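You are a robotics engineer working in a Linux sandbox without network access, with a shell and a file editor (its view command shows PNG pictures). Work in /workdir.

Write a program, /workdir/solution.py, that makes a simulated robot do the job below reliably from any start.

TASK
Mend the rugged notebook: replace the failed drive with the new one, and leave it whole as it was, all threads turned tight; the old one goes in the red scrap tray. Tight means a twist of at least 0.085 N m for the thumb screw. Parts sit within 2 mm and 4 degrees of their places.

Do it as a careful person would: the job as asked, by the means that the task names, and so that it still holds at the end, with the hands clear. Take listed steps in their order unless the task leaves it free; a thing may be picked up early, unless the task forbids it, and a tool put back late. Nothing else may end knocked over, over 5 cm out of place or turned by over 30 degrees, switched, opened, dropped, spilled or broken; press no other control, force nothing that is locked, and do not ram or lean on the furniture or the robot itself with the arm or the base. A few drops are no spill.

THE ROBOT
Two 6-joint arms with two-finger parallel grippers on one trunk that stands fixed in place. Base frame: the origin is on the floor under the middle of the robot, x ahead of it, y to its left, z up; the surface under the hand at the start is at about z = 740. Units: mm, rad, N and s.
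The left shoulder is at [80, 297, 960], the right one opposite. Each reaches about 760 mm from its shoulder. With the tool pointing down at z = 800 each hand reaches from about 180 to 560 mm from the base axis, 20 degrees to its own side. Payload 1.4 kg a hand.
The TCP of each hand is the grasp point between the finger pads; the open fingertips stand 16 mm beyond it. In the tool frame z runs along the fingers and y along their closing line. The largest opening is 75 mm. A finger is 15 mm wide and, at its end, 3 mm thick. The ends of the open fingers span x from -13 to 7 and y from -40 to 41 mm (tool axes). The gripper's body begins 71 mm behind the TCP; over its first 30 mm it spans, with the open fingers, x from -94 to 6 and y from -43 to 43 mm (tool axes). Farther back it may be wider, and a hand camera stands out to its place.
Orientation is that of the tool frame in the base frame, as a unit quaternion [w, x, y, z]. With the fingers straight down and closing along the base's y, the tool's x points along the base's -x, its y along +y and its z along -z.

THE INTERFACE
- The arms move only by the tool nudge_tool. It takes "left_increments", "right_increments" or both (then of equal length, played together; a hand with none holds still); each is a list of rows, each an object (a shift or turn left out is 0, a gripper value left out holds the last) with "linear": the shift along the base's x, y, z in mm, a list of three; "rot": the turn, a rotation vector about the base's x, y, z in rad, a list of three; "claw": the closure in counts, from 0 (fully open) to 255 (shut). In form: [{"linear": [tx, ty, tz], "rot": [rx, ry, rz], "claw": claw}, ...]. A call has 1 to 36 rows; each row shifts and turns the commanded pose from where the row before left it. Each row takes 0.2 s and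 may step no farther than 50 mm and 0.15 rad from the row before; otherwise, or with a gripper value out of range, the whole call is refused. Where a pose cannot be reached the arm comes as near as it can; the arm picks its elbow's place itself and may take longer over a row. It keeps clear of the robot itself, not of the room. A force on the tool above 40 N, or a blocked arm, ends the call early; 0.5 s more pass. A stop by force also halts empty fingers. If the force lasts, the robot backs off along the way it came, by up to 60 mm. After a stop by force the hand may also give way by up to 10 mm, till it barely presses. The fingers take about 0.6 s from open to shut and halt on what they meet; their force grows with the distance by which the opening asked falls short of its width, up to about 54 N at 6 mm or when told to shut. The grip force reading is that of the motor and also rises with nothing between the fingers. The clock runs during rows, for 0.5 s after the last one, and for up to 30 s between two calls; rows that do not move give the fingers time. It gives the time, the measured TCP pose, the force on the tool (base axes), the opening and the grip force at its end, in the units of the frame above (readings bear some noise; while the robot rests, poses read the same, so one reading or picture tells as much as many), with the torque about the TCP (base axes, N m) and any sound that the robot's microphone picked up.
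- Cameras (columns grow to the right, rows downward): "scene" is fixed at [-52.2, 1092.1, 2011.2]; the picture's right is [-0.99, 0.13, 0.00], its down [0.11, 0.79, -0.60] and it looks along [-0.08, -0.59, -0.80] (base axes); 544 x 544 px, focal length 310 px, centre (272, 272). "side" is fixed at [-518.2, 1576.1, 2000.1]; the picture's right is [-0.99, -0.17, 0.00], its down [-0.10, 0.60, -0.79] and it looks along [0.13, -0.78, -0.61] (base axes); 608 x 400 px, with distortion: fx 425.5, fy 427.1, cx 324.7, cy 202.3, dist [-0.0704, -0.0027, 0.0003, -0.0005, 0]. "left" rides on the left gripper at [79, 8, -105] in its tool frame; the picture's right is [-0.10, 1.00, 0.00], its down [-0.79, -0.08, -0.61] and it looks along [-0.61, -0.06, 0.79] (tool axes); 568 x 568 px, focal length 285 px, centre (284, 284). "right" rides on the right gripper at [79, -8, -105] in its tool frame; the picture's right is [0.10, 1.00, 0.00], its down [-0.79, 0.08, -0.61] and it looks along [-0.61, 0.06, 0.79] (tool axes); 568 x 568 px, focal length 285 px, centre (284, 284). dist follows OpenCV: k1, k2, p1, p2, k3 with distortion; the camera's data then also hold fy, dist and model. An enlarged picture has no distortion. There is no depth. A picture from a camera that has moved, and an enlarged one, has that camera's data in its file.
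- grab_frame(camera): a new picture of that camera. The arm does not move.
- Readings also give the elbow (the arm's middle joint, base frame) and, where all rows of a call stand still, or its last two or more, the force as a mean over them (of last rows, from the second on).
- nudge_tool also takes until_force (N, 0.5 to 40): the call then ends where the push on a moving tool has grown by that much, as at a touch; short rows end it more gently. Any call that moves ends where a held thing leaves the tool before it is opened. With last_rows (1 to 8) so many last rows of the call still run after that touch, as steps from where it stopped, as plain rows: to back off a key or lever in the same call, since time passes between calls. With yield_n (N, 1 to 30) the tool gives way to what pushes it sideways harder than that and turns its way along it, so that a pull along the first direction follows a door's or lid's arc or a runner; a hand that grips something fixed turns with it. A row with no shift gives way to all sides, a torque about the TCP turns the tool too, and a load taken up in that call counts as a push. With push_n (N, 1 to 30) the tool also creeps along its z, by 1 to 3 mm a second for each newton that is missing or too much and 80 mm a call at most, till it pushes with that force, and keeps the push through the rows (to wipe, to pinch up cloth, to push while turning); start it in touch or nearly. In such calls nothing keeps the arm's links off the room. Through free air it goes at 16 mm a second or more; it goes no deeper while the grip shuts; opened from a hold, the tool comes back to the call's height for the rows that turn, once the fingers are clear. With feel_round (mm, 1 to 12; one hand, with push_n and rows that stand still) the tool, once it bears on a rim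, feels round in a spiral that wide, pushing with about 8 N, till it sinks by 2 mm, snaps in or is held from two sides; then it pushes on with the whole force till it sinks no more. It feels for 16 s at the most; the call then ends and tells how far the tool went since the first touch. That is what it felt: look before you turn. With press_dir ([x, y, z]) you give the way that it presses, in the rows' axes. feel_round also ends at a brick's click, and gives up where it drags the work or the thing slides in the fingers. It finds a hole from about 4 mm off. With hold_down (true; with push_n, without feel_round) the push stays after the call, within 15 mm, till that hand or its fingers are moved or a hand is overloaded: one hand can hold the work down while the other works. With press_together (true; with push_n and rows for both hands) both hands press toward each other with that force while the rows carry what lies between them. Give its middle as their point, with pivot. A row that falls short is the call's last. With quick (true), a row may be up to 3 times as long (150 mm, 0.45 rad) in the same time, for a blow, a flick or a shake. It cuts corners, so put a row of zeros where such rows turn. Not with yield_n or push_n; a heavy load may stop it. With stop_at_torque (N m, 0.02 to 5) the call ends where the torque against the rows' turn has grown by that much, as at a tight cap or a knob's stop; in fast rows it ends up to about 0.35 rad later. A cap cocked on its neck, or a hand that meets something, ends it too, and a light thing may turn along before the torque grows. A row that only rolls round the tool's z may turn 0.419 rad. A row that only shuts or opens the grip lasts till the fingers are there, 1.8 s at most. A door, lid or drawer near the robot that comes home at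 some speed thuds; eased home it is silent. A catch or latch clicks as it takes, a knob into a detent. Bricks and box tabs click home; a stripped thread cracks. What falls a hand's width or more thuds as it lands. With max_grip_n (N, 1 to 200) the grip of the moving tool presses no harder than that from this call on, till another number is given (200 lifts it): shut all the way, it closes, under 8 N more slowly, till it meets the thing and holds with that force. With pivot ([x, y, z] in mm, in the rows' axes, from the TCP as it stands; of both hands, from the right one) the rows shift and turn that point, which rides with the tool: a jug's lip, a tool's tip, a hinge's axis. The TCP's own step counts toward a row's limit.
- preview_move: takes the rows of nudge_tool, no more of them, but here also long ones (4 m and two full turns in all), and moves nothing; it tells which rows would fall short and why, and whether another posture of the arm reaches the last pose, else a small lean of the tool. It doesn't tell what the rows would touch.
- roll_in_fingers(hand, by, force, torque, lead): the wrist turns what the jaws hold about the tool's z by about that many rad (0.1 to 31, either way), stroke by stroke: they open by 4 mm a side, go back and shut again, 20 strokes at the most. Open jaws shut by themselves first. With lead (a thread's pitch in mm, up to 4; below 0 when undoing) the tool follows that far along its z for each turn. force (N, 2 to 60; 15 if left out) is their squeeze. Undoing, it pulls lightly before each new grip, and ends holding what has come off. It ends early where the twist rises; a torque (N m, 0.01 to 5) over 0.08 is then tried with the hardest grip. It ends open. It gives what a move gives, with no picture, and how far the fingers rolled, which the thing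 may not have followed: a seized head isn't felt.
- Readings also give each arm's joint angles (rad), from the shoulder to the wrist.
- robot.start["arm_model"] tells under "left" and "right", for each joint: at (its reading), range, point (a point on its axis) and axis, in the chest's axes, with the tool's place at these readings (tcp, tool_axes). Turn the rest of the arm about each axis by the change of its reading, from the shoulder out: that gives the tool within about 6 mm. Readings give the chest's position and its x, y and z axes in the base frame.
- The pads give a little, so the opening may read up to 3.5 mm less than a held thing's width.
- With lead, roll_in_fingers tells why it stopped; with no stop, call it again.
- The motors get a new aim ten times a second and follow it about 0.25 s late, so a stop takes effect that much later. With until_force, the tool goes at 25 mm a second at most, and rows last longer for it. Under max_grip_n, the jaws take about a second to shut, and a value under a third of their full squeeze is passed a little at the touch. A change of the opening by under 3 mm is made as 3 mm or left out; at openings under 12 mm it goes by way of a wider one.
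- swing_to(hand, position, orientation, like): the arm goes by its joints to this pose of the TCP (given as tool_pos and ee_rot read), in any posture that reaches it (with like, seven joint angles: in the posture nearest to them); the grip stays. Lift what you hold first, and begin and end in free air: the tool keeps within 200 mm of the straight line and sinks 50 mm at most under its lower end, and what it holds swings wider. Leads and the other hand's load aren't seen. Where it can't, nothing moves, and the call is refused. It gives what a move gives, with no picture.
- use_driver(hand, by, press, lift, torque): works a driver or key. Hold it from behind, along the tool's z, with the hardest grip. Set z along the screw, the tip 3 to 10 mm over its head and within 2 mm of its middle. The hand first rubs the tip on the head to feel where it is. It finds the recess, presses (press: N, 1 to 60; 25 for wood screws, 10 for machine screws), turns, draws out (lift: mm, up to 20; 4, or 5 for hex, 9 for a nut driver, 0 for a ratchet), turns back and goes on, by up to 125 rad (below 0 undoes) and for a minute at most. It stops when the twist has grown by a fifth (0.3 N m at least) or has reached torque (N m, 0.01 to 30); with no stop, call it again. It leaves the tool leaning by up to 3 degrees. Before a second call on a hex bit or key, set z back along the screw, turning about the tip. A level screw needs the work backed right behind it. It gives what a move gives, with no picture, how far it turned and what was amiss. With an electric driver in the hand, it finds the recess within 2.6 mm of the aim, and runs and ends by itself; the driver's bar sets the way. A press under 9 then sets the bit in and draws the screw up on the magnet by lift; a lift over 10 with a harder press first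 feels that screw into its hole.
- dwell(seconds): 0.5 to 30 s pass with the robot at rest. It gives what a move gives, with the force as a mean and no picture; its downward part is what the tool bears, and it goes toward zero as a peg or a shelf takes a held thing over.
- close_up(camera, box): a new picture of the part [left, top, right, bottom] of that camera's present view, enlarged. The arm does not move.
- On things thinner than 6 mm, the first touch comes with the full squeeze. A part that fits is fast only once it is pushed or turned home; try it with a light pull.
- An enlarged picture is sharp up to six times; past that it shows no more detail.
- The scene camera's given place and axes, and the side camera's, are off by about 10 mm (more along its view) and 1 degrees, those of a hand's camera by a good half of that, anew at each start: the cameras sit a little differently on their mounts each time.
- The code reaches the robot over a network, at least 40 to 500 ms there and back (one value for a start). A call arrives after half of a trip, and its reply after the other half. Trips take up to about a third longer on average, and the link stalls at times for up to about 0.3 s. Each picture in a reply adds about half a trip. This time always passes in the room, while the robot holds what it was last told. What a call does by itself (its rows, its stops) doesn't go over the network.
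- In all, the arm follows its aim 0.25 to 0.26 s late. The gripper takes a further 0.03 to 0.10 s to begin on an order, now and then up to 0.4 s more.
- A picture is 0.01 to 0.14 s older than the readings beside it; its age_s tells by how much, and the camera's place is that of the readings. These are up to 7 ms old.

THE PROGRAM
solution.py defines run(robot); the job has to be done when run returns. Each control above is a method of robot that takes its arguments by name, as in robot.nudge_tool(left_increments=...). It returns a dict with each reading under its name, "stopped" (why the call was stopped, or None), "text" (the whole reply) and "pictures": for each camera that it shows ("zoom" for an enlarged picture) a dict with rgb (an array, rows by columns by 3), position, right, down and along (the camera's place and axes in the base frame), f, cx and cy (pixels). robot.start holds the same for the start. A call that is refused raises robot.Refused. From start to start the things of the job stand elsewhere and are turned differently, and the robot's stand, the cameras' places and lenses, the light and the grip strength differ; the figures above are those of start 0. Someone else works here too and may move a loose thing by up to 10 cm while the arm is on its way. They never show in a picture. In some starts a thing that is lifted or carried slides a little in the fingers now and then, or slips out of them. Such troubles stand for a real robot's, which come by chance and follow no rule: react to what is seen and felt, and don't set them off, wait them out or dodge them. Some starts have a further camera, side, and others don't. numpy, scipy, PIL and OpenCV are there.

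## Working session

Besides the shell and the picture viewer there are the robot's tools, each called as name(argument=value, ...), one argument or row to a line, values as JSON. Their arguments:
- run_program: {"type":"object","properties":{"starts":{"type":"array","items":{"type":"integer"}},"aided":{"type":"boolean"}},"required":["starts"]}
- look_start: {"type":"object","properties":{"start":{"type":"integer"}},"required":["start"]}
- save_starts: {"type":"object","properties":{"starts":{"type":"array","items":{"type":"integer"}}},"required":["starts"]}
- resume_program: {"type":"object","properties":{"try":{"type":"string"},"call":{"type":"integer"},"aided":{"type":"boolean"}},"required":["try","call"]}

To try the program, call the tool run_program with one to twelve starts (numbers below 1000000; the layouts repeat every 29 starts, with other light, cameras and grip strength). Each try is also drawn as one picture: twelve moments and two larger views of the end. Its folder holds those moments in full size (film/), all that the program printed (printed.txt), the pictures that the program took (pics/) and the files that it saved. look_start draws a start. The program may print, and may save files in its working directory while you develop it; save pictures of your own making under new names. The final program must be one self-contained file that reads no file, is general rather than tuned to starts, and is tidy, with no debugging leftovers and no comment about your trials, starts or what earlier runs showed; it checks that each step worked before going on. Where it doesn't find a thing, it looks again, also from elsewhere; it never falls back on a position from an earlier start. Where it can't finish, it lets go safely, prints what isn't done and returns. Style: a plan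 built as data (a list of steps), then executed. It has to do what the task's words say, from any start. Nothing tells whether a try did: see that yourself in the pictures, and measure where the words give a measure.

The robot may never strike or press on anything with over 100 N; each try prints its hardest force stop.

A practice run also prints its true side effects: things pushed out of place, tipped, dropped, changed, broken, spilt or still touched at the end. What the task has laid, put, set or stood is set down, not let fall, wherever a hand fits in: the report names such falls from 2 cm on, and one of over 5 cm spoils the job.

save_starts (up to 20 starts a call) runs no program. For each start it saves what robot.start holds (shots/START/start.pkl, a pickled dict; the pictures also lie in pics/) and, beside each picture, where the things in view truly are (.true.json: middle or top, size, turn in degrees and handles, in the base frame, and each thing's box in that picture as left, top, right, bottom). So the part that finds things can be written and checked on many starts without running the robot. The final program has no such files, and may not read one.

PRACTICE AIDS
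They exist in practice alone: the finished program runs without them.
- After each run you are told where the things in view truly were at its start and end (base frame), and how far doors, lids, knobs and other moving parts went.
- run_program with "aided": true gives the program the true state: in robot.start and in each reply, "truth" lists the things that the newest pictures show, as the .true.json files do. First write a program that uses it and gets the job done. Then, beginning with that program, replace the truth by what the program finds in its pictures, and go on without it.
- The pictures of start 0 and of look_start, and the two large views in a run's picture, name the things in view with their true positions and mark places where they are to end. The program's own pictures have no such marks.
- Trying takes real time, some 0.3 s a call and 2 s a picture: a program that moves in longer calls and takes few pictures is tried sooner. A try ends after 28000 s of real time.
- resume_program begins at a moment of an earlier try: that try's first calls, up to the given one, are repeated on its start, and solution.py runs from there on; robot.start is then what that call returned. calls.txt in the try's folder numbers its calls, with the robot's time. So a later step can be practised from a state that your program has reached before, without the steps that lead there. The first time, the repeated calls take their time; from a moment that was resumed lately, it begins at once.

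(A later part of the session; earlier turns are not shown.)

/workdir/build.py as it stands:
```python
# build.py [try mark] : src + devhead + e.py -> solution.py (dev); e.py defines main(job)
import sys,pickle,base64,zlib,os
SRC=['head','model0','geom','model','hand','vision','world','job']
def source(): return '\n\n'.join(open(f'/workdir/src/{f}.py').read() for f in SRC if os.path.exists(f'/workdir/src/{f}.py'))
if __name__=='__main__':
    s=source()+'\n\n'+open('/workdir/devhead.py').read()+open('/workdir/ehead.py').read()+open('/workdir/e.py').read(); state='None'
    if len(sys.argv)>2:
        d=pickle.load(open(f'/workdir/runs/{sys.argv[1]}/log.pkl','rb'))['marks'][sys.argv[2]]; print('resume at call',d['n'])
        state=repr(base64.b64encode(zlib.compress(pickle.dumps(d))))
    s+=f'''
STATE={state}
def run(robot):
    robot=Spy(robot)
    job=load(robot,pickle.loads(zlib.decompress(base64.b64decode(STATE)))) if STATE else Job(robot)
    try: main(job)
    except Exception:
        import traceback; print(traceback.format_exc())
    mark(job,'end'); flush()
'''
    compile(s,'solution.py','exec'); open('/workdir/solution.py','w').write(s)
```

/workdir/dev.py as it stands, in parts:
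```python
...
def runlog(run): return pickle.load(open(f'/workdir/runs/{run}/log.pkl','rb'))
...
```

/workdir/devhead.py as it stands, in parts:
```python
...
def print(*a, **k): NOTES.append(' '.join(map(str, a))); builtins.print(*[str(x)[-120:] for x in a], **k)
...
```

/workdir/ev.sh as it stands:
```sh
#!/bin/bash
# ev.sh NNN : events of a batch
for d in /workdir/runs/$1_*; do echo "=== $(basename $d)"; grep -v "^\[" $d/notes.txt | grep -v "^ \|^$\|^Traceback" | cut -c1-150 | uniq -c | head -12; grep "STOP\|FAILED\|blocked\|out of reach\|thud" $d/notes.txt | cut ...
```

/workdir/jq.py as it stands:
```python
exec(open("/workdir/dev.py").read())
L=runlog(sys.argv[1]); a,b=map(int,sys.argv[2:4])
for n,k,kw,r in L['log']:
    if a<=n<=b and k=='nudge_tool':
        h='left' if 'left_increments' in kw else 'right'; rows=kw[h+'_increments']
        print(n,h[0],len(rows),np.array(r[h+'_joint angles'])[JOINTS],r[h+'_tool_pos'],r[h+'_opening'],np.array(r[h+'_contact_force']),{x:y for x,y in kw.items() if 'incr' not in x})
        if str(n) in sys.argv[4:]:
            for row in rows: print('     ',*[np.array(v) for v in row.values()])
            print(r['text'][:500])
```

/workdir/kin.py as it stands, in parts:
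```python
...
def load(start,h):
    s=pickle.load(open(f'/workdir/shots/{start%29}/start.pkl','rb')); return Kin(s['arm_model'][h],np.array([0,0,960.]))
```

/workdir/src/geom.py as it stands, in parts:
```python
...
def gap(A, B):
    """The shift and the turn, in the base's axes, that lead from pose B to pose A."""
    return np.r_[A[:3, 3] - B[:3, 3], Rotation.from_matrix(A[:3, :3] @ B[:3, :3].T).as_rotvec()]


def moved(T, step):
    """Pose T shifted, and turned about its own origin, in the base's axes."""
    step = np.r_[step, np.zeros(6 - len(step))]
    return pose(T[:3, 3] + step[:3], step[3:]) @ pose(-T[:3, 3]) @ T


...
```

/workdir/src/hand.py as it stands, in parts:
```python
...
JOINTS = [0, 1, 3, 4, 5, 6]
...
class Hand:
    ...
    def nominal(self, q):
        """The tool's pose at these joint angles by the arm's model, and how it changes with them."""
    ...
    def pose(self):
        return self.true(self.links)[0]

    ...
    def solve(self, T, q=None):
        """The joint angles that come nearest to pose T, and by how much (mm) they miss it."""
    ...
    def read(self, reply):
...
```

run_program(
  starts=[61,67,69,71,75,41,48,55],
  aided=true,
)

```text
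start 61: the program ran to its end; ended at 718 s after 304 calls; force stops 0; side effects: none; picture: runs/046_start61/film.png
truly, at the start (base frame, mm): service cover middle [511.0, 165.0, 789.0], turned -90.0 degrees; drive middle [346.0, -85.0, 750.0], turned -114.0 degrees; clip-in battery middle [423.0, 165.0, 782.0], turned -90.0 degrees; red scrap tray top [561.0, -163.0, 744.0], turned -86.0 degrees; white precision screwdriver middle [330.0, 695.0, 747.0], turned -178.0 degrees; screw block middle [460.0, -100.0, 748.0], turned -90.0 degrees; blue precision screwdriver middle [372.0, 695.0, 747.0], turned 4.0 degrees; red precision screwdriver middle [422.0, 695.0, 747.0], turned 4.0 degrees; yellow precision screwdriver middle [471.0, 695.0, 747.0], turned 2.0 degrees; steel thumb nut middle [331.0, -365.0, 757.0], turned 90.0 degrees; cooler clip middle [379.0, -365.0, 762.0], turned -90.0 degrees; red scrap tray middle [561.0, -163.0, 752.0], turned -86.0 degrees; rugged notebook middle [485.0, 165.0, 771.0], turned -90.0 degrees; green precision screwdriver middle [319.0, 830.0, 747.0], turned -5.0 degrees; steel thumb nut middle [331.0, -411.0, 757.0], turned 90.0 degrees; cooler clip middle [379.0, -410.0, 762.0], turned -90.0 degrees
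truly, at the end (base frame, mm): service cover middle [511.0, 164.0, 789.0], turned -90.0 degrees; drive middle [346.0, -85.0, 750.0], turned -114.0 degrees; clip-in battery middle [429.0, 395.0, 754.0], turned 0.0 degrees; thumb screw middle [459.0, -138.0, 756.0], turned -154.0 degrees; thumb screw middle [545.0, 98.0, 794.0], turned 84.0 degrees; red scrap tray top [561.0, -163.0, 744.0], turned -86.0 degrees; rugged notebook middle [485.0, 165.0, 771.0], turned -90.0 degrees; notebook leaflet middle [724.0, 187.0, 873.0], turned -89.0 degrees; screw block middle [459.0, -99.0, 748.0], turned -90.0 degrees; steel thumb nut middle [331.0, -411.0, 757.0], turned 90.0 degrees; cooler clip middle [379.0, -410.0, 762.0], turned -90.0 degrees; steel thumb nut middle [331.0, -457.0, 757.0], turned 90.0 degrees; steel thumb nut middle [331.0, -365.0, 757.0], turned 90.0 degrees; cooler clip middle [379.0, -365.0, 762.0], turned -90.0 degrees; beeper middle [379.0, -455.0, 754.0], turned -90.0 degrees; parts block middle [355.0, -435.0, 746.0], turned -90.0 degrees
the fingers have missed the right screw
I don't see the right screw where it should be
I don't see the right screw where it should be
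I don't see the right screw where it should be
I don't see the right screw where it should be
      ~~~~^^^^^^^^^^^^^^^^^^^^^^^^^
  File "solution.py", line 1623, in step
    assert ok
           ^^
AssertionError

start 67: the program ran to its end; ended at 2695 s after 993 calls; force stops 0; side effects: none; picture: runs/046_start67/film.png
truly, at the start (base frame, mm): service cover middle [511.0, 115.0, 789.0], turned -90.0 degrees; drive middle [347.0, -133.0, 750.0], turned -144.0 degrees; clip-in battery middle [423.0, 115.0, 782.0], turned -90.0 degrees; thumb screw middle [561.0, 203.0, 786.0], turned -90.0 degrees; thumb screw middle [561.0, 27.0, 786.0], turned -90.0 degrees; red scrap tray top [563.0, -167.0, 744.0], turned -93.0 degrees; screw block middle [460.0, -150.0, 748.0], turned -90.0 degrees; white precision screwdriver middle [330.0, 645.0, 747.0], turned -178.0 degrees; steel thumb nut middle [331.0, -415.0, 757.0], turned 90.0 degrees; cooler clip middle [379.0, -415.0, 762.0], turned -90.0 degrees; blue precision screwdriver middle [372.0, 645.0, 747.0], turned 4.0 degrees; red scrap tray middle [563.0, -167.0, 752.0], turned -93.0 degrees; red precision screwdriver middle [422.0, 645.0, 747.0], turned 4.0 degrees; steel thumb nut middle [331.0, -461.0, 757.0], turned 90.0 degrees; cooler clip middle [379.0, -460.0, 762.0], turned -90.0 degrees; yellow precision screwdriver middle [471.0, 645.0, 747.0], turned 2.0 degrees
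truly, at the end (base frame, mm): service cover middle [511.0, 115.0, 789.0], turned -90.0 degrees; drive middle [511.0, 55.0, 771.0], turned -90.0 degrees; clip-in battery middle [423.0, 114.0, 782.0], turned -90.0 degrees; thumb screw middle [561.0, 27.0, 786.0], turned 175.0 degrees; failed drive middle [551.0, -181.0, 754.0], turned -93.0 degrees; red scrap tray top [563.0, -167.0, 744.0], turned -93.0 degrees; steel thumb nut middle [331.0, -415.0, 757.0], turned 90.0 degrees; cooler clip middle [379.0, -415.0, 762.0], turned -90.0 degrees; steel thumb nut middle [331.0, -461.0, 757.0], turned 90.0 degrees; cooler clip middle [379.0, -460.0, 762.0], turned -90.0 degrees; steel thumb nut middle [331.0, -507.0, 757.0], turned 90.0 degrees; parts block middle [355.0, -485.0, 746.0], turned -90.0 degrees; beeper middle [379.0, -505.0, 754.0], turned -90.0 degrees; steel thumb nut middle [331.0, -553.0, 757.0], turned 90.0 degrees; white precision screwdriver middle [330.0, 645.0, 747.0], turned -178.0 degrees; blue precision screwdriver middle [372.0, 645.0, 747.0], turned 4.0 degrees

start 69: the program ran to its end; ended at 2220 s after 976 calls; force stops 0; side effects: none; picture: runs/046_start69/film.png
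truly, at the start (base frame, mm): service cover middle [511.0, 215.0, 789.0], turned -90.0 degrees; drive middle [354.0, -87.0, 750.0], turned 37.0 degrees; clip-in battery middle [423.0, 215.0, 782.0], turned -90.0 degrees; thumb screw middle [561.0, 303.0, 786.0], turned -90.0 degrees; red scrap tray top [578.0, -58.0, 744.0], turned -100.0 degrees; screw block middle [460.0, -50.0, 748.0], turned -90.0 degrees; steel thumb nut middle [331.0, -315.0, 757.0], turned 90.0 degrees; cooler clip middle [379.0, -315.0, 762.0], turned -90.0 degrees; white precision screwdriver middle [330.0, 745.0, 747.0], turned -178.0 degrees; steel thumb nut middle [331.0, -361.0, 757.0], turned 90.0 degrees; cooler clip middle [379.0, -360.0, 762.0], turned -90.0 degrees; blue precision screwdriver middle [372.0, 745.0, 747.0], turned 4.0 degrees; red scrap tray middle [578.0, -58.0, 752.0], turned -100.0 degrees; parts block middle [355.0, -385.0, 746.0], turned -90.0 degrees; red precision screwdriver middle [422.0, 745.0, 747.0], turned 4.0 degrees; steel thumb nut middle [331.0, -407.0, 757.0], turned 90.0 degrees
truly, at the end (base frame, mm): service cover middle [512.0, 215.0, 789.0], turned -90.0 degrees; drive middle [511.0, 155.0, 771.0], turned -90.0 degrees; clip-in battery middle [423.0, 215.0, 783.0], turned -90.0 degrees; thumb screw middle [561.0, 127.0, 786.0], turned 120.0 degrees; failed drive middle [561.0, -70.0, 754.0], turned -101.0 degrees; red scrap tray top [578.0, -58.0, 744.0], turned -100.0 degrees; steel thumb nut middle [331.0, -407.0, 757.0], turned 90.0 degrees; steel thumb nut middle [331.0, -453.0, 757.0], turned 90.0 degrees; steel thumb nut middle [331.0, -361.0, 757.0], turned 90.0 degrees; beeper middle [379.0, -405.0, 754.0], turned -90.0 degrees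; cooler clip middle [379.0, -360.0, 762.0], turned -90.0 degrees; parts block middle [355.0, -385.0, 746.0], turned -90.0 degrees; steel thumb nut middle [331.0, -315.0, 757.0], turned 90.0 degrees; cooler clip middle [379.0, -315.0, 762.0], turned -90.0 degrees; processor pad middle [350.0, -535.0, 746.0], turned -90.0 degrees; mainboard middle [535.0, -395.0, 769.0], turned -90.0 degrees
I don't see the block where it should be
I don't see the block where it should be

start 71: the program ran to its end; ended at 2746 s after 1051 calls; force stops 0; side effects: none; picture: runs/046_start71/film.png
truly, at the start (base frame, mm): service cover middle [411.0, 215.0, 789.0], turned -90.0 degrees; drive middle [237.0, -125.0, 750.0], turned 110.0 degrees; clip-in battery middle [323.0, 215.0, 782.0], turned -90.0 degrees; thumb screw middle [461.0, 303.0, 786.0], turned -90.0 degrees; thumb screw middle [461.0, 127.0, 786.0], turned -90.0 degrees; red scrap tray top [474.0, -65.0, 744.0], turned -86.0 degrees; rugged notebook middle [385.0, 215.0, 771.0], turned -90.0 degrees; screw block middle [360.0, -50.0, 748.0], turned -90.0 degrees; red scrap tray middle [474.0, -65.0, 752.0], turned -86.0 degrees; notebook leaflet middle [616.0, 317.0, 873.0], turned -90.0 degrees; cooler clip middle [279.0, -315.0, 762.0], turned -90.0 degrees; parts block middle [255.0, -385.0, 746.0], turned -90.0 degrees; mainboard middle [435.0, -395.0, 769.0], turned -90.0 degrees
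truly, at the end (base frame, mm): service cover middle [410.0, 215.0, 789.0], turned -90.0 degrees; drive middle [411.0, 155.0, 771.0], turned -90.0 degrees; clip-in battery middle [323.0, 215.0, 782.0], turned -90.0 degrees; thumb screw middle [461.0, 127.0, 786.0], turned 170.0 degrees; failed drive middle [475.0, -64.0, 754.0], turned -85.0 degrees; red scrap tray top [474.0, -65.0, 744.0], turned -86.0 degrees; beeper middle [279.0, -405.0, 754.0], turned -90.0 degrees; cooler clip middle [279.0, -360.0, 762.0], turned -90.0 degrees; steel thumb nut middle [231.0, -407.0, 757.0], turned 90.0 degrees; steel thumb nut middle [231.0, -453.0, 757.0], turned 90.0 degrees; parts block middle [255.0, -385.0, 746.0], turned -90.0 degrees; steel thumb nut middle [231.0, -361.0, 757.0], turned 90.0 degrees; cooler clip middle [279.0, -315.0, 762.0], turned -90.0 degrees; steel thumb nut middle [231.0, -315.0, 757.0], turned 90.0 degrees; mainboard middle [435.0, -395.0, 769.0], turned -90.0 degrees; processor pad middle [250.0, -535.0, 746.0], turned -90.0 degrees
the left hand has fallen short
the left hand has fallen short
the left hand has fallen short
the left hand has fallen short
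stopped in row 18 (left hand): the held thing left the tool; the commanded pose is now the measured one

start 75: the program ran to its end; ended at 420 s after 177 calls; force stops 0; side effects: none; picture: runs/046_start75/film.png
truly, at the start (base frame, mm): service cover middle [561.0, 215.0, 789.0], turned -90.0 degrees; drive middle [395.0, -127.0, 750.0], turned -45.0 degrees; clip-in battery middle [473.0, 215.0, 782.0], turned -90.0 degrees; thumb screw middle [611.0, 303.0, 786.0], turned -90.0 degrees; thumb screw middle [611.0, 127.0, 786.0], turned -90.0 degrees; red scrap tray top [668.0, -93.0, 744.0], turned -88.0 degrees; rugged notebook middle [535.0, 215.0, 771.0], turned -90.0 degrees; screw block middle [510.0, -50.0, 748.0], turned -90.0 degrees; steel thumb nut middle [381.0, -315.0, 757.0], turned 90.0 degrees; cooler clip middle [429.0, -315.0, 762.0], turned -90.0 degrees; steel thumb nut middle [381.0, -361.0, 757.0], turned 90.0 degrees; cooler clip middle [429.0, -360.0, 762.0], turned -90.0 degrees; parts block middle [405.0, -385.0, 746.0], turned -90.0 degrees; beeper middle [429.0, -405.0, 754.0], turned -90.0 degrees; red scrap tray middle [668.0, -93.0, 752.0], turned -88.0 degrees; notebook leaflet middle [782.0, 265.0, 873.0], turned -91.0 degrees
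truly, at the end (base frame, mm): service cover middle [561.0, 215.0, 789.0], turned -90.0 degrees; drive middle [395.0, -127.0, 750.0], turned -45.0 degrees; clip-in battery middle [491.0, 449.0, 754.0], turned 0.0 degrees; thumb screw middle [609.0, 306.0, 790.0], turned 74.0 degrees; red scrap tray top [668.0, -93.0, 744.0], turned -88.0 degrees; rugged notebook middle [535.0, 215.0, 771.0], turned -90.0 degrees; notebook leaflet middle [782.0, 265.0, 873.0], turned -91.0 degrees; steel thumb nut middle [381.0, -407.0, 757.0], turned 90.0 degrees; steel thumb nut middle [381.0, -453.0, 757.0], turned 90.0 degrees; steel thumb nut middle [381.0, -361.0, 757.0], turned 90.0 degrees; beeper middle [429.0, -405.0, 754.0], turned -90.0 degrees; parts block middle [405.0, -385.0, 746.0], turned -90.0 degrees; cooler clip middle [429.0, -360.0, 762.0], turned -90.0 degrees; steel thumb nut middle [381.0, -315.0, 757.0], turned 90.0 degrees; cooler clip middle [429.0, -315.0, 762.0], turned -90.0 degrees; processor pad middle [400.0, -535.0, 746.0], turned -90.0 degrees
stopped in row 5 (left hand): the held thing left the tool; the commanded pose is now the measured one
I don't see the left screw where it should be
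I don't see the left screw where it should be
I don't see the left screw where it should be
I don't see the left screw where it should be
      ~~~~^^^^^^^^^^^^^^^^^^^^^^^^^
  File "solution.py", line 1623, in step
    assert ok
           ^^
AssertionError

start 41: the program ran to its end; ended at 680 s after 287 calls; force stops 0; side effects: wl cover is still touched; picture: runs/046_start41/film.png
truly, at the start (base frame, mm): service cover middle [511.0, 115.0, 789.0], turned -90.0 degrees; drive middle [347.0, -211.0, 750.0], turned -155.0 degrees; clip-in battery middle [423.0, 115.0, 782.0], turned -90.0 degrees; thumb screw middle [561.0, 203.0, 786.0], turned -90.0 degrees; thumb screw middle [561.0, 27.0, 786.0], turned -90.0 degrees; red scrap tray top [567.0, -201.0, 744.0], turned -76.0 degrees; screw block middle [460.0, -150.0, 748.0], turned -90.0 degrees; white precision screwdriver middle [330.0, 645.0, 747.0], turned -178.0 degrees; blue precision screwdriver middle [372.0, 645.0, 747.0], turned 4.0 degrees; red precision screwdriver middle [422.0, 645.0, 747.0], turned 4.0 degrees; yellow precision screwdriver middle [471.0, 645.0, 747.0], turned 2.0 degrees; red scrap tray middle [567.0, -201.0, 752.0], turned -76.0 degrees; steel thumb nut middle [331.0, -415.0, 757.0], turned 90.0 degrees; cooler clip middle [379.0, -415.0, 762.0], turned -90.0 degrees; rugged notebook middle [485.0, 115.0, 771.0], turned -90.0 degrees; green precision screwdriver middle [319.0, 780.0, 747.0], turned -5.0 degrees
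truly, at the end (base frame, mm): service cover middle [511.0, 114.0, 789.0], turned -90.0 degrees; drive middle [347.0, -211.0, 750.0], turned -155.0 degrees; clip-in battery middle [412.0, 332.0, 754.0], turned 0.0 degrees; thumb screw middle [459.0, -110.0, 756.0], turned 171.0 degrees; thumb screw middle [545.0, 8.0, 793.0], turned -179.0 degrees; red scrap tray top [567.0, -201.0, 744.0], turned -76.0 degrees; rugged notebook middle [485.0, 115.0, 771.0], turned -90.0 degrees; notebook leaflet middle [734.0, 115.0, 873.0], turned -90.0 degrees; screw block middle [460.0, -150.0, 748.0], turned -90.0 degrees; steel thumb nut middle [331.0, -415.0, 757.0], turned 90.0 degrees; steel thumb nut middle [331.0, -461.0, 757.0], turned 90.0 degrees; cooler clip middle [379.0, -415.0, 762.0], turned -90.0 degrees; cooler clip middle [379.0, -460.0, 762.0], turned -90.0 degrees; steel thumb nut middle [331.0, -507.0, 757.0], turned 90.0 degrees; red scrap tray middle [567.0, -201.0, 752.0], turned -76.0 degrees; parts block middle [355.0, -485.0, 746.0], turned -90.0 degrees
the fingers have missed the right screw
I don't see the right screw where it should be
I don't see the right screw where it should be
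the fingers have missed the right screw
the fingers have missed the right screw
      ~~~~^^^^^^^^^^^^^^^^^^^^^^^^^
  File "solution.py", line 1623, in step
    assert ok
           ^^
AssertionError

start 48: the program ran to its end; ended at 2371 s after 1037 calls; force stops 0; side effects: none; picture: runs/046_start48/film.png
truly, at the start (base frame, mm): service cover middle [511.0, 115.0, 789.0], turned -90.0 degrees; drive middle [329.0, -221.0, 750.0], turned 6.0 degrees; clip-in battery middle [423.0, 115.0, 782.0], turned -90.0 degrees; thumb screw middle [561.0, 27.0, 786.0], turned -90.0 degrees; red scrap tray top [560.0, -173.0, 744.0], turned -89.0 degrees; white precision screwdriver middle [330.0, 645.0, 747.0], turned -178.0 degrees; blue precision screwdriver middle [372.0, 645.0, 747.0], turned 4.0 degrees; red precision screwdriver middle [422.0, 645.0, 747.0], turned 4.0 degrees; screw block middle [460.0, -150.0, 748.0], turned -90.0 degrees; yellow precision screwdriver middle [471.0, 645.0, 747.0], turned 2.0 degrees; green precision screwdriver middle [319.0, 780.0, 747.0], turned -5.0 degrees; orange precision screwdriver middle [378.0, 780.0, 747.0], turned 177.0 degrees; rugged notebook middle [485.0, 115.0, 771.0], turned -90.0 degrees; red scrap tray middle [560.0, -173.0, 752.0], turned -89.0 degrees; black precision screwdriver middle [419.0, 780.0, 747.0], turned -5.0 degrees; steel thumb nut middle [331.0, -415.0, 757.0], turned 90.0 degrees
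truly, at the end (base frame, mm): service cover middle [511.0, 114.0, 789.0], turned -90.0 degrees; drive middle [510.0, 54.0, 771.0], turned -90.0 degrees; clip-in battery middle [422.0, 115.0, 782.0], turned -90.0 degrees; thumb screw middle [560.0, 26.0, 786.0], turned 125.0 degrees; failed drive middle [560.0, -172.0, 754.0], turned -88.0 degrees; red scrap tray top [560.0, -173.0, 744.0], turned -89.0 degrees; cooler clip middle [379.0, -415.0, 762.0], turned -90.0 degrees; steel thumb nut middle [331.0, -415.0, 757.0], turned 90.0 degrees; cooler clip middle [379.0, -460.0, 762.0], turned -90.0 degrees; steel thumb nut middle [331.0, -461.0, 757.0], turned 90.0 degrees; steel thumb nut middle [331.0, -507.0, 757.0], turned 90.0 degrees; parts block middle [355.0, -485.0, 746.0], turned -90.0 degrees; beeper middle [379.0, -505.0, 754.0], turned -90.0 degrees; steel thumb nut middle [331.0, -553.0, 757.0], turned 90.0 degrees; white precision screwdriver middle [330.0, 645.0, 747.0], turned -178.0 degrees; mainboard middle [535.0, -495.0, 769.0], turned -90.0 degrees
I don't see the cover where it should be

start 55: the program ran to its end; ended at 2395 s after 901 calls; force stops 0; side effects: none; picture: runs/046_start55/film.png
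truly, at the start (base frame, mm): service cover middle [461.0, 165.0, 789.0], turned -90.0 degrees; drive middle [326.0, -104.0, 750.0], turned -100.0 degrees; clip-in battery middle [373.0, 165.0, 782.0], turned -90.0 degrees; thumb screw middle [511.0, 253.0, 786.0], turned -90.0 degrees; red scrap tray top [546.0, -146.0, 744.0], turned -84.0 degrees; rugged notebook middle [435.0, 165.0, 771.0], turned -90.0 degrees; screw block middle [410.0, -100.0, 748.0], turned -90.0 degrees; red scrap tray middle [546.0, -146.0, 752.0], turned -84.0 degrees; steel thumb nut middle [281.0, -365.0, 757.0], turned 90.0 degrees; cooler clip middle [329.0, -365.0, 762.0], turned -90.0 degrees; notebook leaflet middle [684.0, 165.0, 873.0], turned -90.0 degrees; cooler clip middle [329.0, -410.0, 762.0], turned -90.0 degrees; steel thumb nut middle [281.0, -411.0, 757.0], turned 90.0 degrees; parts block middle [305.0, -435.0, 746.0], turned -90.0 degrees; steel thumb nut middle [281.0, -457.0, 757.0], turned 90.0 degrees
truly, at the end (base frame, mm): service cover middle [460.0, 165.0, 789.0], turned -90.0 degrees; drive middle [460.0, 105.0, 771.0], turned -90.0 degrees; clip-in battery middle [372.0, 165.0, 782.0], turned -90.0 degrees; thumb screw middle [510.0, 77.0, 786.0], turned 132.0 degrees; failed drive middle [546.0, -145.0, 754.0], turned 96.0 degrees; red scrap tray top [546.0, -146.0, 744.0], turned -84.0 degrees; cooler clip middle [329.0, -410.0, 762.0], turned -90.0 degrees; cooler clip middle [329.0, -365.0, 762.0], turned -90.0 degrees; steel thumb nut middle [281.0, -411.0, 757.0], turned 90.0 degrees; beeper middle [329.0, -455.0, 754.0], turned -90.0 degrees; steel thumb nut middle [281.0, -365.0, 757.0], turned 90.0 degrees; steel thumb nut middle [281.0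, -457.0, 757.0], turned 90.0 degrees; parts block middle [305.0, -435.0, 746.0], turned -90.0 degrees; steel thumb nut middle [281.0, -503.0, 757.0], turned 90.0 degrees; mainboard middle [485.0, -445.0, 769.0], turned -90.0 degrees; board rest middle [485.0, -445.0, 747.0], turned -90.0 degrees
I don't see the block where it should be
```

```bash
cd /workdir && ./ev.sh 046; for s in 61 41; do echo "#### $s"; n=$(grep -n "the fingers have missed" runs/046_start$s/notes.txt | head -1 | cut -d: -f1); sed -n "$((n-22)),$((n+1))p" runs/046_start$s/notes.txt | cut -c1-200; done
```

```text
=== 046_start41
      1 the fingers have missed the right screw
      2 I don't see the right screw where it should be
      2 the fingers have missed the right screw
      1 AssertionError
[287] #### FAILED 5 undo the cover's right screw cpu 31.84 time 680.00 [('service cover', [511.0, 114.0, 789.0], -90.0, 0), ('drive', [347.0, -211.0, 
[159] #### done 4 put it in the block cpu 6.95 time 385.40 [('service cover', [511.0, 115.
=== 046_start48
      1 I don't see the cover where it should be
[1037] #### done fin finish cpu 0.06 time 2371.20 [('service cover', [511.0, 114.0, 789.0]
=== 046_start55
      1 I don't see the block where it should be
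[901] #### done fin finish cpu 0.06 time 2395.20 [('service cover', [460.0, 165.0, 789.0],
=== 046_start61
      1 the fingers have missed the right screw
      4 I don't see the right screw where it should be
      1 AssertionError
[304] #### FAILED 5 undo the cover's right screw cpu 36.12 time 717.60 [('service cover', [511.0, 164.0, 789.0], -90.0, 0), ('drive', [346.0, -85.0, 7
[185] #### done 4 put it in the block cpu 8.98 time 425.30 [('service cover', [511.0, 165.
=== 046_start67
[993] #### done fin finish cpu 0.05 time 2695.20 [('steel caddy', [511.0, 69.0, 771.0], -9
=== 046_start69
      2 I don't see the block where it should be
[976] #### done fin finish cpu 0.06 time 2219.70 [('steel caddy', [511.0, 169.0, 771.0], -
=== 046_start71
      4 the left hand has fallen short
      1 stopped in row 18 (left hand): the held thing left the tool; the commanded pose is now the measured one
[500] EXTRA left hand out of reach, approached as far as the arm can:row 5 (row 5: the arm would meet the robot's body; short by 4.0 mm and 0.0 rad)
[502] EXTRA left hand out of reach, approached as far as the arm can:row 1 (row 1: the arm would meet the robot's body; short by 21.0 mm and 0.017 rad
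[513] EXTRA left hand out of reach, approached as far as the arm can:row 5 (row 5: the arm would meet the robot's body; short by 6.0 mm and 0.0 rad)
[526] EXTRA left hand out of reach, approached as far as the arm can:row 5 (row 5: the arm would meet the robot's body; short by 5.0 mm and 0.0 rad)
[537] EXTRA left hand out of reach, approached as far as the arm can:row 6 (row 6: the arm would meet the robot's body; short by 5.0 mm and 0.0 rad)
[551] EXTRA left hand out of reach, approached as far as the arm can:row 5 (row 5: the arm would meet the robot's body; short by 4.0 mm and 0.0 rad)
[986] STOP stopped in row 18 (left hand): the held thing left the tool; the commanded pose is now the measured one
[1051] #### done fin finish cpu 0.04 time 2745.50 [('service cover', [410.0, 215.0, 789.0]
=== 046_start75
      1 stopped in row 5 (left hand): the held thing left the tool; the commanded pose is now the measured one
      4 I don't see the left screw where it should be
      1 AssertionError
[131] STOP stopped in row 5 (left hand): the held thing left the tool; the commanded pose is now the measured one
[177] #### FAILED 3 undo the cover's left screw cpu 36.91 time 420.00 [('service cover', [561.0, 215.0, 789.0], -90.0, 0), ('drive', [395.0, -127.0, 7
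[61] #### done 2 take out the battery cpu 7.33 time 131.70 [('service cover', [561.0, 215.
#### 61
[230]   turn 2.67 22 12.60 -0.05 [ 1.77  2.42 -0.33]
[232]      back [-2.17 -0.1  -1.57]
[232]    short [-2.17 -0.1  -1.83] [-2.7 -0.9 -0.9]
[233]    short [ 4.69 -1.55  5.75] [ 2.48 -1.09  0.37]
[235]   turn 2.94 22 12.90 -0.06 [ 1.4   2.22 -3.39]
[237]      back [-1.28  1.34 -0.4 ]
[238]   turn 3.21 22 12.60 -0.10 [0.9  1.54 1.03]
[240]      back [ 0.36 -0.32  1.27]
[241]   turn 3.48 22 12.60 -0.05 [1.92 1.97 0.26]
[243]      back [ 1.56 -0.54  4.09]
[243]    short [ 1.56 -0.54  3.82] [ 2.  -1.7  0.4]
[245]   turn 3.74 22 12.90 -0.02 [-0.22  1.2  -1.78]
[247]      back [-1.7  -0.05 -2.27]
[247]    short [-1.7  -0.05 -2.54] [-3.5  0.6 -0.4]
[248]    short [-0.46  0.7  -3.75] [ 4.49 -1.9  -0.84]
[250]   turn 4.01 22 12.60 -0.04 [ 1.65  1.87 -1.97]
[252]      back [-2.95  0.52 -2.5 ]
[252]    short [-2.95  0.52 -2.77] [-8.4  1.6 -0.6]
[253]    short [ 3.94 -0.78  3.71] [-0.16 -0.52  0.63]
[255]   turn 4.28 22 12.90 -0.06 [ 1.26  1.78 -2.67]
[257]      back [ 0.5  -0.56  1.79]
[258]   turn 4.55 22 0.00 -0.01 [-5.98  3.07 -7.01]
the fingers have missed the right screw
[258] == mark trouble258
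#### 41
[202]      back [0.72 0.05 1.13]
[203]   turn 2.33 22 12.60 -0.04 [0.12 0.46 0.09]
[205]      back [ 0.33 -1.07  0.26]
[206]   turn 2.54 22 12.80 -0.02 [ 0.72  0.87 -1.32]
[208]      back [-0.88  0.52  0.76]
[209]   turn 2.75 22 12.80 0.00 [-0.13  0.04  0.09]
[211]      back [0.23 0.13 0.62]
[212]   turn 2.96 22 12.60 -0.04 [ 0.41  0.75 -1.15]
[214]      back [ 0.02  0.96 -1.11]
[215]   turn 3.18 22 12.80 -0.08 [ 0.02  0.28 -1.67]
[217]      back [-1.13 -1.09 -0.17]
[218]   turn 3.39 22 12.80 -0.03 [ 0.7   0.69 -0.82]
[220]      back [0.21 0.35 0.31]
[221]   turn 3.60 22 12.80 -0.04 [-1.07 -0.43 -1.45]
[223]      back [ 0.25  0.8  -1.19]
[224]   turn 3.81 22 12.80 0.01 [-0.24  0.25 -1.84]
[226]      back [-1.09 -0.27  0.14]
[227]   turn 4.02 22 12.80 -0.06 [0.44 0.37 0.11]
[229]      back [ 0.63  0.12 -0.34]
[230]   turn 4.23 22 12.90 -0.01 [-0.85  0.15 -1.37]
[232]      back [0.03 0.2  2.56]
[233]   turn 4.45 22 0.00 -0.05 [-3.99  3.33 -5.98]
the fingers have missed the right screw
[233] == mark trouble233
```

```bash
cd /workdir && n=$(grep -n "held thing left" runs/046_start75/notes.txt | head -1 | cut -d: -f1); sed -n "$((n-24)),$((n+8))p" runs/046_start75/notes.txt | cut -c1-220; grep stroke runs/046_start{61,41,75}/notes.txt; cat scr.py
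```

```text
[97]      back [ 0.2  -1.48 -0.79]
[98]   turn 2.05 22 12.70 -0.04 [ 0.38  0.47 -2.58]
[100]      back [-1.2   0.05 -0.27]
[101]   turn 2.31 22 12.90 0.00 [-0.35 -0.35 -3.98]
[103]      back [ 0.66 -0.34  0.56]
[104]   turn 2.56 22 12.70 -0.04 [ 0.18  0.16 -1.57]
[106]      back [ 1.11  0.54 -0.53]
[107]   turn 2.82 22 12.70 -0.06 [-0.2  -0.65 -2.6 ]
[109]      back [-1.52  0.86 -0.34]
[110]   turn 3.07 22 12.90 -0.03 [ 0.04 -0.28 -0.8 ]
[112]      back [-0.71 -0.44 -1.49]
[113]   turn 3.33 22 12.70 -0.05 [ 0.16 -0.33 -2.91]
[115]      back [-1.7  -0.83 -2.03]
[115]    short [-1.7  -0.83 -2.29] [-9.6 -1.6 -0.7]
[116]    short [3.64 0.64 4.9 ] [-8.44 -1.63 -0.19]
[118]   turn 3.59 22 12.80 -0.03 [ 0.47  0.74 -4.07]
[120]      back [-0.82  0.79 -1.28]
[121]   turn 3.84 22 12.80 0.00 [-0.17 -0.77 -0.33]
[123]      back [2.28 1.31 3.34]
[123]    short [2.28 1.31 3.09] [-9.4 -1.9  0.5]
[125]   turn 4.10 22 12.70 -0.08 [0.55 0.8  0.77]
[127]      back [-1.59 -0.36 -1.99]
[128]   turn 4.36 22 12.80 0.00 [ 0.21 -0.45 -3.07]
[130]      back [-0.31 -0.69 -2.09]
[131] STOP stopped in row 5 (left hand): the held thing left the tool; the commanded pose is now the measured one
stopped in row 5 (left hand): the held thing left the tool; the commanded pose is now the measured one
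[131] == mark trouble131
[137] stroke 0.55 -1.10 1.20
[140] look notebook:0.92 cover:0.85 battery:0.62 left screw:0.46
[142] look notebook:0.75 cover:0.97 battery:1.00 left screw:0.19
[142]   without notebook:0.75 cover:0.97 battery:1.00
[144] look notebook:0.70 cover:0.65 block:1.00 left screw:0.44
[144]   loosened notebook:0.71 cover:0.64 block:1.00 left screw:0.32
runs/046_start61/notes.txt:[61] stroke 0.25 -1.59 1.41
runs/046_start61/notes.txt:[185] stroke 0.55 -1.62 0.78
runs/046_start61/notes.txt:[264] stroke 0.55 -1.63 0.77
runs/046_start61/notes.txt:[275] stroke 0.55 -1.63 0.77
runs/046_start61/notes.txt:[286] stroke 0.55 -1.63 0.77
runs/046_start61/notes.txt:[297] stroke 0.55 -1.63 0.77
runs/046_start41/notes.txt:[60] stroke 0.35 -1.58 1.22
runs/046_start41/notes.txt:[159] stroke 0.65 -1.39 0.51
runs/046_start41/notes.txt:[239] stroke 0.65 -1.49 0.51
runs/046_start41/notes.txt:[250] stroke 0.72 -1.49 0.51
runs/046_start41/notes.txt:[261] stroke 0.72 -1.49 0.51
runs/046_start41/notes.txt:[277] stroke 0.72 -1.49 0.51
runs/046_start75/notes.txt:[61] stroke 0.55 -1.19 1.11
runs/046_start75/notes.txt:[137] stroke 0.55 -1.10 1.20
runs/046_start75/notes.txt:[148] stroke 0.55 -1.20 1.20
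runs/046_start75/notes.txt:[159] stroke 0.55 -1.10 1.20
runs/046_start75/notes.txt:[170] stroke 0.55 -1.10 1.20
import pickle,sys
L=pickle.load(open(f'/workdir/runs/{sys.argv[1]}/log.pkl','rb')); a,b=int(sys.argv[2]),int(sys.argv[3]); names=sys.argv[4:] or ['thumb screw','cover','caddy']
for n,k,kw,r in L['log']:
    if a<=n<=b and k=='grab_frame':
        print(n,kw['camera'][0],[(t['name'][-5:],*map(int,t['centre']),int(t['yaw']),t['tilt']) for t in r.get('truth',[]) if 'centre' in t and any(x in t['name'] for x in names)])
```

```bash
cd /workdir && export OMP_NUM_THREADS=1; python jq.py 046_start61 249 258; echo; python jq.py 046_start41 224 233 231 232 233 | grep -v "^left\|^right\|^chest\|^time"; echo; python jq.py 046_start75 121 131
```

```text
249 l 4 [ 0.33  1.12  0.79  1.    1.02 -1.22] [563.5, 75.8, 816.4] 25.9 [ 5.5 -1.8  0.1] {}
250 l 21 [0.52 1.14 0.76 1.03 2.08 1.28] [559.1, 65.7, 812.1] 12.6 [-5.7  4.7  1.3] {'max_grip_n': 22, 'quick': False}
251 l 1 [0.52 1.15 0.73 1.05 2.09 1.28] [560.1, 66.0, 814.0] 12.6 [ 6.7 -5.1  3. ] {}
252 l 12 [ 0.32  1.11  0.81  0.99  1.02 -1.22] [560.3, 79.3, 811.7] 26.6 [-8.4  1.6 -0.6] {'quick': True}
253 l 4 [ 0.32  1.13  0.76  1.02  1.02 -1.23] [567.2, 78.0, 818.4] 26.6 [0.8 0.  0.8] {}
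254 l 4 [ 0.32  1.13  0.79  1.    1.02 -1.22] [562.4, 78.5, 810.8] 26.6 [ 5.6 -1.4 -1.7] {}
255 l 21 [0.52 1.15 0.74 1.04 2.09 1.28] [558.7, 65.6, 811.6] 12.9 [-4.   4.5 -0.1] {'max_grip_n': 22, 'quick': False}
256 l 1 [0.52 1.16 0.69 1.07 2.09 1.28] [562.8, 64.0, 821.1] 12.9 [ 4.3 -2.8 -0.3] {}
257 l 12 [ 0.32  1.11  0.8   0.99  1.02 -1.23] [563.7, 78.3, 816.5] 25.9 [-8.6  2.3  1.2] {'quick': True}
258 l 21 [0.52 1.14 0.78 1.04 2.08 1.28] [551.4, 66.9, 807.2] 0.0 [-4.8  3.2  0.2] {'max_grip_n': 22, 'quick': False}

224 l 17 [0.59 1.18 0.72 0.93 2.1  1.03] [556.6, 25.5, 804.6] 12.8 [-3.8  3.4  2.6] {'max_grip_n': 22, 'quick': False}
225 l 1 [0.59 1.21 0.66 0.98 2.1  1.03] [557.8, 26.1, 805.8] 12.8 [ 2.  -1.5 -2. ] {}
226 l 10 [ 0.38  1.1   0.88  0.79  1.   -0.88] [559.6, 36.7, 809.5] 25.8 [-6.1  1.7  0. ] {'quick': True}
227 l 17 [0.59 1.19 0.7  0.95 2.1  1.03] [557.3, 25.6, 806.7] 12.8 [-3.5  3.   1.6] {'max_grip_n': 22, 'quick': False}
228 l 1 [0.59 1.23 0.61 1.01 2.1  1.03] [557.6, 25.5, 807.2] 12.8 [-9.4  7.6 -2. ] {}
229 l 10 [ 0.38  1.1   0.88  0.79  1.   -0.89] [561.3, 37.1, 809.2] 25.6 [-5.4  0.4  0.2] {'quick': True}
230 l 17 [0.6  1.18 0.73 0.93 2.1  1.02] [556.0, 25.4, 805.5] 12.9 [-6.1  4.6  0.3] {'max_grip_n': 22, 'quick': False}
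231 l 1 [0.59 1.18 0.7  0.95 2.1  1.02] [558.9, 24.1, 814.2] 12.9 [-5.2  4.1 -0.1] {}
      [ 9.16 -2.41 17.84] [-0.01 -0.04 -0.01]
232 l 10 [ 0.37  1.09  0.9   0.78  0.99 -0.89] [560.7, 37.2, 812.4] 25.9 [-6.8  1.5  0. ] {'quick': True}
      166
      166
      [ 4.07  4.53 10.5 ] [-0.03 -0.02 -0.27]
      [-0.38  1.66  0.87] [-0.   -0.01 -0.27]
      [-0.18  1.65  0.53] [-0.   -0.01 -0.27]
      [0.2  1.57 0.42] [-0.   -0.01 -0.27]
      [ -1.74   2.48 -12.97] [ 0.    0.02 -0.27]
      [0.9  1.07 0.16] [-0.01 -0.01 -0.27]
      [ 1.1   0.63 -1.3 ] [-0.01 -0.01 -0.27]
      [0 0 0]
233 l 18 [0.59 1.19 0.7  0.96 2.1  1.03] [552.8, 28.6, 801.0] 0.0 [-7.   7.   0.4] {'max_grip_n': 22, 'quick': False}
      255
      255
      [-4.11 -0.94 -1.58] [0.02 0.01 0.07]
      [-4.11 -0.94 -1.58] [0.02 0.01 0.07]
      [-1.47 -0.23 -0.62] [0.01 0.   0.13]
      [-1.26 -0.38 -0.62] [0.01 0.   0.13]
      [-1.02 -0.51 -0.55] [0.01 0.   0.13]
      [-0.77 -0.63 -0.43] [0.01 0.   0.13]
      [-0.51 -0.74 -0.3 ] [0.01 0.   0.13]
      [-0.25 -0.84 -0.14] [0.01 0.   0.13]
      [ -2.74   0.6  -13.29] [0.02 0.02 0.13]
      [ 0.21 -0.97  0.17] [ 0.01 -0.    0.13]
      [ 0.39 -1.06  0.31] [ 0.01 -0.    0.14]
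      [ 0.54 -1.14  0.4 ] [ 0.01 -0.    0.14]
      [ 0.65 -1.21  0.41] [ 0.01 -0.    0.14]
      [ 0.72 -1.25  0.3 ] [ 0.01 -0.    0.14]
      [ 0.76 -1.21  0.01] [ 0.01 -0.    0.14]
      [0 0 0]

121 l 21 [0.12 1.09 0.84 0.94 2.14 1.14] [610.8, 291.5, 817.2] 12.8 [-5.9  0.6  1.5] {'max_grip_n': 22, 'quick': False}
122 l 1 [0.12 1.12 0.79 0.98 2.14 1.15] [611.9, 291.4, 818.9] 12.8 [ 4.5 -0.3 -3.9] {}
123 l 12 [-0.09  1.16  0.7   1.06  1.1  -1.25] [615.1, 310.4, 813.9] 25.9 [-9.4 -1.9  0.5] {'quick': True}
124 l 4 [-0.08  1.16  0.71  1.05  1.1  -1.24] [613.1, 305.3, 812.8] 25.9 [ 4.   1.1 -0.8] {}
125 l 21 [0.12 1.08 0.87 0.92 2.15 1.15] [611.5, 293.0, 818.7] 12.7 [-5.   1.5  3.3] {'max_grip_n': 22, 'quick': False}
126 l 1 [0.12 1.08 0.86 0.93 2.15 1.14] [611.5, 293.4, 822.2] 12.7 [-7.2  1.4 -1.5] {}
127 l 12 [-0.09  1.15  0.74  1.03  1.1  -1.24] [611.2, 308.7, 808.7] 26.6 [-7.2 -1.  -0.9] {'quick': True}
128 l 20 [0.12 1.1  0.85 0.94 2.14 1.15] [611.2, 291.8, 815.0] 12.8 [-1.5  1.1  0.7] {'max_grip_n': 22, 'quick': False}
129 l 1 [0.12 1.12 0.78 0.98 2.15 1.14] [614.9, 292.3, 820.4] 12.8 [-8.4  2.  -0.1] {}
130 l 12 [-0.09  1.17  0.71  1.05  1.09 -1.25] [612.5, 308.4, 808.8] 25.9 [-7.9 -0.8 -1.2] {'quick': True}
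131 l 21 [-0.07  1.06  0.93  0.85  1.11 -1.07] [613.2, 298.5, 810.9] 0.0 [-1.7 -0.6  1.2] {'max_grip_n': 22, 'quick': False}
```

```bash
cd /workdir && export OMP_NUM_THREADS=1; cat > rl.py <<'EOF'
exec(open("/workdir/dev.py").read())
np.set_printoptions(precision=1)
L=runlog(sys.argv[1]); a,b=map(int,sys.argv[2:4])
n0=max(n for n in L['views'] if n<=a); job=load(None,L['views'][n0][1]); h=job.left; aim=h.aim; print('friction',h.friction*1e3)
sh={s[0]:s for s in L['short']}
for n,k,kw,r in L['log']:
    if n0<n<=b and k=='nudge_tool' and 'left_increments' in kw:
        rows=kw['left_increments']
        for row in rows: aim=moved(aim,np.r_[row.get('linear',[0,0,0]),row.get('rot',[0,0,0])])
        if n<a: continue
        q=np.array(r['left_joint angles'])[JOINTS]; w,x,y,z=r['left_ee_rot']; T=pose(r['left_tool_pos'],Rotation.from_quat([x,y,z,w]).as_rotvec())
        qa=q.copy()
        for _ in range(20):
            N,J=h.nominal(qa); qa=qa+0.7*np.linalg.solve(J,gap(aim,N))
        print(n,len(rows),(q*1e3).astype(int),T[:3,3],'fk',gap(T,h.nominal(q)[0])[:3],'lag',gap(aim,T)[:3],'qlag',((qa-q)*1e3).astype(int),np.array(r['left_contact_force']))
EOF
python rl.py 046_start41 212 233
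```

```text
friction [ 4.9 16.5  7.7  6.7  6.3  5.2]
212 10 [ 595 1175  737  918 2100 1026] [557.3  26.  804.5] fk [0.2 0.3 0.1] lag [ -9.7   1.7 -19.9] qlag [  2  31   4  13 -13   5] [-7.7  7.2  3. ]
213 1 [ 592 1176  730  923 2100 1020] [558.4  26.8 805.9] fk [ 0.2 -0.3  0.2] lag [-0.2 -0.9 -3. ] qlag [ 0  4  1 -6 -6  1] [ 4.3 -3.9  1.1]
214 10 [ 374 1114  864  803 1000 -887] [560.7  37.9 807.4] fk [0.2 0.1 0. ] lag [ 0.1  1.  -6.7] qlag [ -2  18 -10   2  -2  -7] [-6.7  1.9  1. ]
215 10 [ 595 1183  719  932 2101 1022] [556.9  25.5 804.1] fk [-0.3 -0.4 -0.7] lag [ -9.4   1.6 -18.6] qlag [ 4 33 -1 17 -9  9] [-4.5  3.9  0.6]
216 1 [ 595 1196  691  951 2101 1020] [557.4  25.4 805.5] fk [-0.3 -0.2  0.3] lag [ 0.2 -0.7 -2.5] qlag [ 0  5 -1 -3 -1  0] [ 4.9 -3.2 -0.3]
217 10 [ 377 1098  892  778  998 -887] [559.5  35.9 808.6] fk [-0.6  0.1 -0.4] lag [ 1.2  2.3 -7.1] qlag [ -3  24 -20  11   1  -5] [ 1.4 -1.1 -0.6]
218 10 [ 593 1182  719  932 2096 1018] [557.6  25.9 805.2] fk [ 0.2 -0.3  0.1] lag [ -9.2   1.9 -19.5] qlag [  4  43 -19  30  -6  15] [-2.8  2.   0.6]
219 1 [ 592 1213  653  981 2094 1018] [558.1  26.3 805.3] fk [ 0.3  0.1 -0.2] lag [ 1.  -0.4 -1.1] qlag [ -1  -4  16 -19  -1  -1] [-8.8  5.7 -0.8]
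220 10 [ 377 1101  881  789 1006 -888] [560.9  37.3 809.2] fk [ 0.   0.2 -0.4] lag [ 0.6  1.7 -7.4] qlag [ -4  23 -16   5  -3  -3] [ 0.4  0.2 -0.5]
221 10 [ 597 1178  728  929 2100 1025] [555.8  24.8 804.8] fk [-0.1 -0.3 -0.1] lag [ -7.6   2.7 -19. ] qlag [  1  42 -17  25  -7  10] [-5.8  5.   2.1]
222 1 [ 597 1187  703  946 2100 1025] [556.5  24.8 806.2] fk [-0.2  0.3 -0.5] lag [ 0.7 -0.3 -2.6] qlag [  0  11 -11   2   0   0] [ 6.6 -6.   1. ]
223 10 [ 374 1101  890  778  997 -887] [560.9  37.8 808. ] fk [ 0.   0.6 -0.1] lag [ 0.5  0.9 -6.2] qlag [ -2  22 -22  13   2  -2] [-7.3  2.  -0.4]
224 17 [ 595 1182  719  934 2100 1031] [556.6  25.5 804.6] fk [-0.4 -0.1 -0.6] lag [ -8.6   1.4 -17.8] qlag [  3  44 -25  35 -10   6] [-3.8  3.4  2.6]
225 1 [ 593 1210  658  979 2100 1030] [557.8  26.1 805.8] fk [-0.2 -0.2 -0.2] lag [ 0.  -1.5 -1.6] qlag [ 1  0  6 -9 -3  3] [ 2.  -1.5 -2. ]
226 10 [ 379 1101  881  792 1004 -881] [559.6  36.7 809.5] fk [ 0.4  0.7 -0.1] lag [ 1.6  1.4 -6.7] qlag [ -4  22 -19   5   0  -6] [-6.1  1.7  0. ]
227 17 [ 595 1189  698  951 2101 1026] [557.3  25.6 806.7] fk [ 0.1 -0.1 -0.2] lag [ -8.5   1.6 -19.9] qlag [  3  42 -13  21  -8   7] [-3.5  3.   1.6]
228 1 [ 595 1229  613 1012 2101 1026] [557.6  25.5 807.2] fk [-0.1  0.1 -0.4] lag [ 1.7 -0.5 -1.2] qlag [  0  -4  17 -22   0  -1] [-9.4  7.6 -2. ]
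229 10 [ 377 1101  881  785 1004 -885] [561.3  37.1 809.2] fk [-0.1  0.6 -0.8] lag [ 0.7  1.3 -6.4] qlag [ -4  22 -16   7  -2  -6] [-5.4  0.4  0.2]
230 17 [ 597 1176  726  930 2100 1022] [556.   25.4 805.5] fk [-0.3  0.5 -1. ] lag [ -7.6   1.7 -18.2] qlag [  2  47 -28  34  -7  10] [-6.1  4.6  0.3]
231 1 [ 595 1176  696  951 2101 1022] [558.9  24.1 814.2] fk [-0.3 -0.4 -0.4] lag [-1.4  0.6 -9.1] qlag [  1  25 -16   7   0  -2] [-5.2  4.1 -0.1]
232 10 [ 374 1087  901  775  995 -890] [560.7  37.2 812.4] fk [ 0.1  0.2 -0.2] lag [ 0.8  1.1 -9.1] qlag [ -1  34 -35  19   5  -1] [-6.8  1.5  0. ]
233 18 [ 595 1194  705  963 2100 1031] [552.8  28.6 801. ] fk [-0.   0.2 -0.5] lag [ -4.3  -1.8 -15.2] qlag [  2  37 -19   8 -13   6] [-7.   7.   0.4]
```

```bash
cd /workdir && export OMP_NUM_THREADS=1; cat > rl2.py <<'EOF'
exec(open("/workdir/dev.py").read())
np.set_printoptions(precision=1)
D=[]
for d in sorted(sum((glob.glob(f'/workdir/runs/{a}_*') for a in sys.argv[1:]),[])):
    L=runlog(os.path.basename(d)); log=[l for l in L['log'] if l[1]=='nudge_tool']
    for p,c,nx in zip(log,log[1:],log[2:]):
        h='left' if 'left_increments' in c[2] else 'right'; rows=c[2][h+'_increments']; nr=nx[2].get(h+'_increments',[{}])
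        if len(rows)<=int(os.environ.get('N',1)) and 'rot' in rows[-1] and 'claw' in nr[0]:
            kind=0 if nx[2].get('quick') else 1 if nr[0]['claw']==255 else 2
            D.append((kind,sum(r['linear'][2] for r in rows),c[3][h+'_joint angles'][3],*(np.array(c[3][h+'_tool_pos'])-p[3][h+'_tool_pos']),*(np.array(nx[3][h+'_tool_pos'])-c[3][h+'_tool_pos']),p[3][h+'_opening']))
D=np.array(D)
for kind,name in enumerate(('stroke','close','open')):
    for lo,hi in ((-99,4),(4,8),(8,12),(12,16),(16,22),(22,99)):
        s=D[(D[:,0]==kind)&(D[:,1]>=lo)&(D[:,1]<hi)]
        if len(s): print(name,lo,hi,len(s),'dz pct',np.percentile(s[:,5],[5,50,75,90,100]),'xy',np.percentile(norm(s[:,3:5],axis=1),[50,90,100]),'| jaws dz',np.percentile(s[:,8],[0,50,100]) if kind else '')
EOF
python rl2.py 046 044
```

```text
stroke -99 4 4 dz pct [-0.3 -0.2 -0.2 -0.1 -0.1] xy [1.  1.5 1.6] | jaws dz 
stroke 4 8 54 dz pct [0.3 0.5 0.8 1.  2.4] xy [0.6 1.2 1.6] | jaws dz 
stroke 8 12 178 dz pct [0.2 0.7 0.9 1.2 5.4] xy [0.6 1.3 2.3] | jaws dz 
stroke 12 16 283 dz pct [0.3 0.8 1.1 1.4 5.4] xy [0.7 1.4 3.7] | jaws dz 
stroke 16 22 150 dz pct [0.4 1.  1.3 1.5 9.5] xy [0.7 1.5 4.4] | jaws dz 
stroke 22 99 2 dz pct [0.8 0.9 1.  1.  1. ] xy [1.3 1.5 1.5] | jaws dz 
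close -99 4 40 dz pct [-0.7  0.   0.1  0.2  3.7] xy [0.4 1.  1.8] | jaws dz [-0.1  0.   2.5]
close 4 8 36 dz pct [-0.1  0.4  0.5  0.7  3. ] xy [0.5 1.  1.3] | jaws dz [-4.9  0.1  0.5]
close 8 12 86 dz pct [0.  0.5 0.7 1.  1.9] xy [0.6 1.2 1.9] | jaws dz [-3.   0.   3.2]
close 12 16 25 dz pct [-0.2  0.6  0.9  1.2  4.4] xy [0.6 1.1 1.3] | jaws dz [-0.9  0.1  2.5]
open -99 4 21 dz pct [0.  0.  0.  0.2 0.6] xy [0.  0.5 5.5] | jaws dz [-1.4  0.   1.6]
open 4 8 32 dz pct [-0.1  0.3  0.5  0.8  1.4] xy [0.5 1.2 1.3] | jaws dz [-2.2  0.1  0.9]
open 8 12 52 dz pct [0.3 0.6 0.8 1.  1.7] xy [0.5 1.2 1.6] | jaws dz [-0.3  0.   1.1]
open 12 16 29 dz pct [0.4 0.9 1.3 2.5 4.4] xy [0.6 1.6 3.7] | jaws dz [-2.   0.   3.2]
open 16 22 26 dz pct [0.4 1.2 1.5 1.9 4. ] xy [0.8 1.6 1.8] | jaws dz [-2.9  0.   1.3]
open 22 99 23 dz pct [0.8 1.3 1.6 2.  8.7] xy [0.9 1.5 4.7] | jaws dz [-1.8  0.3  5.3]
```

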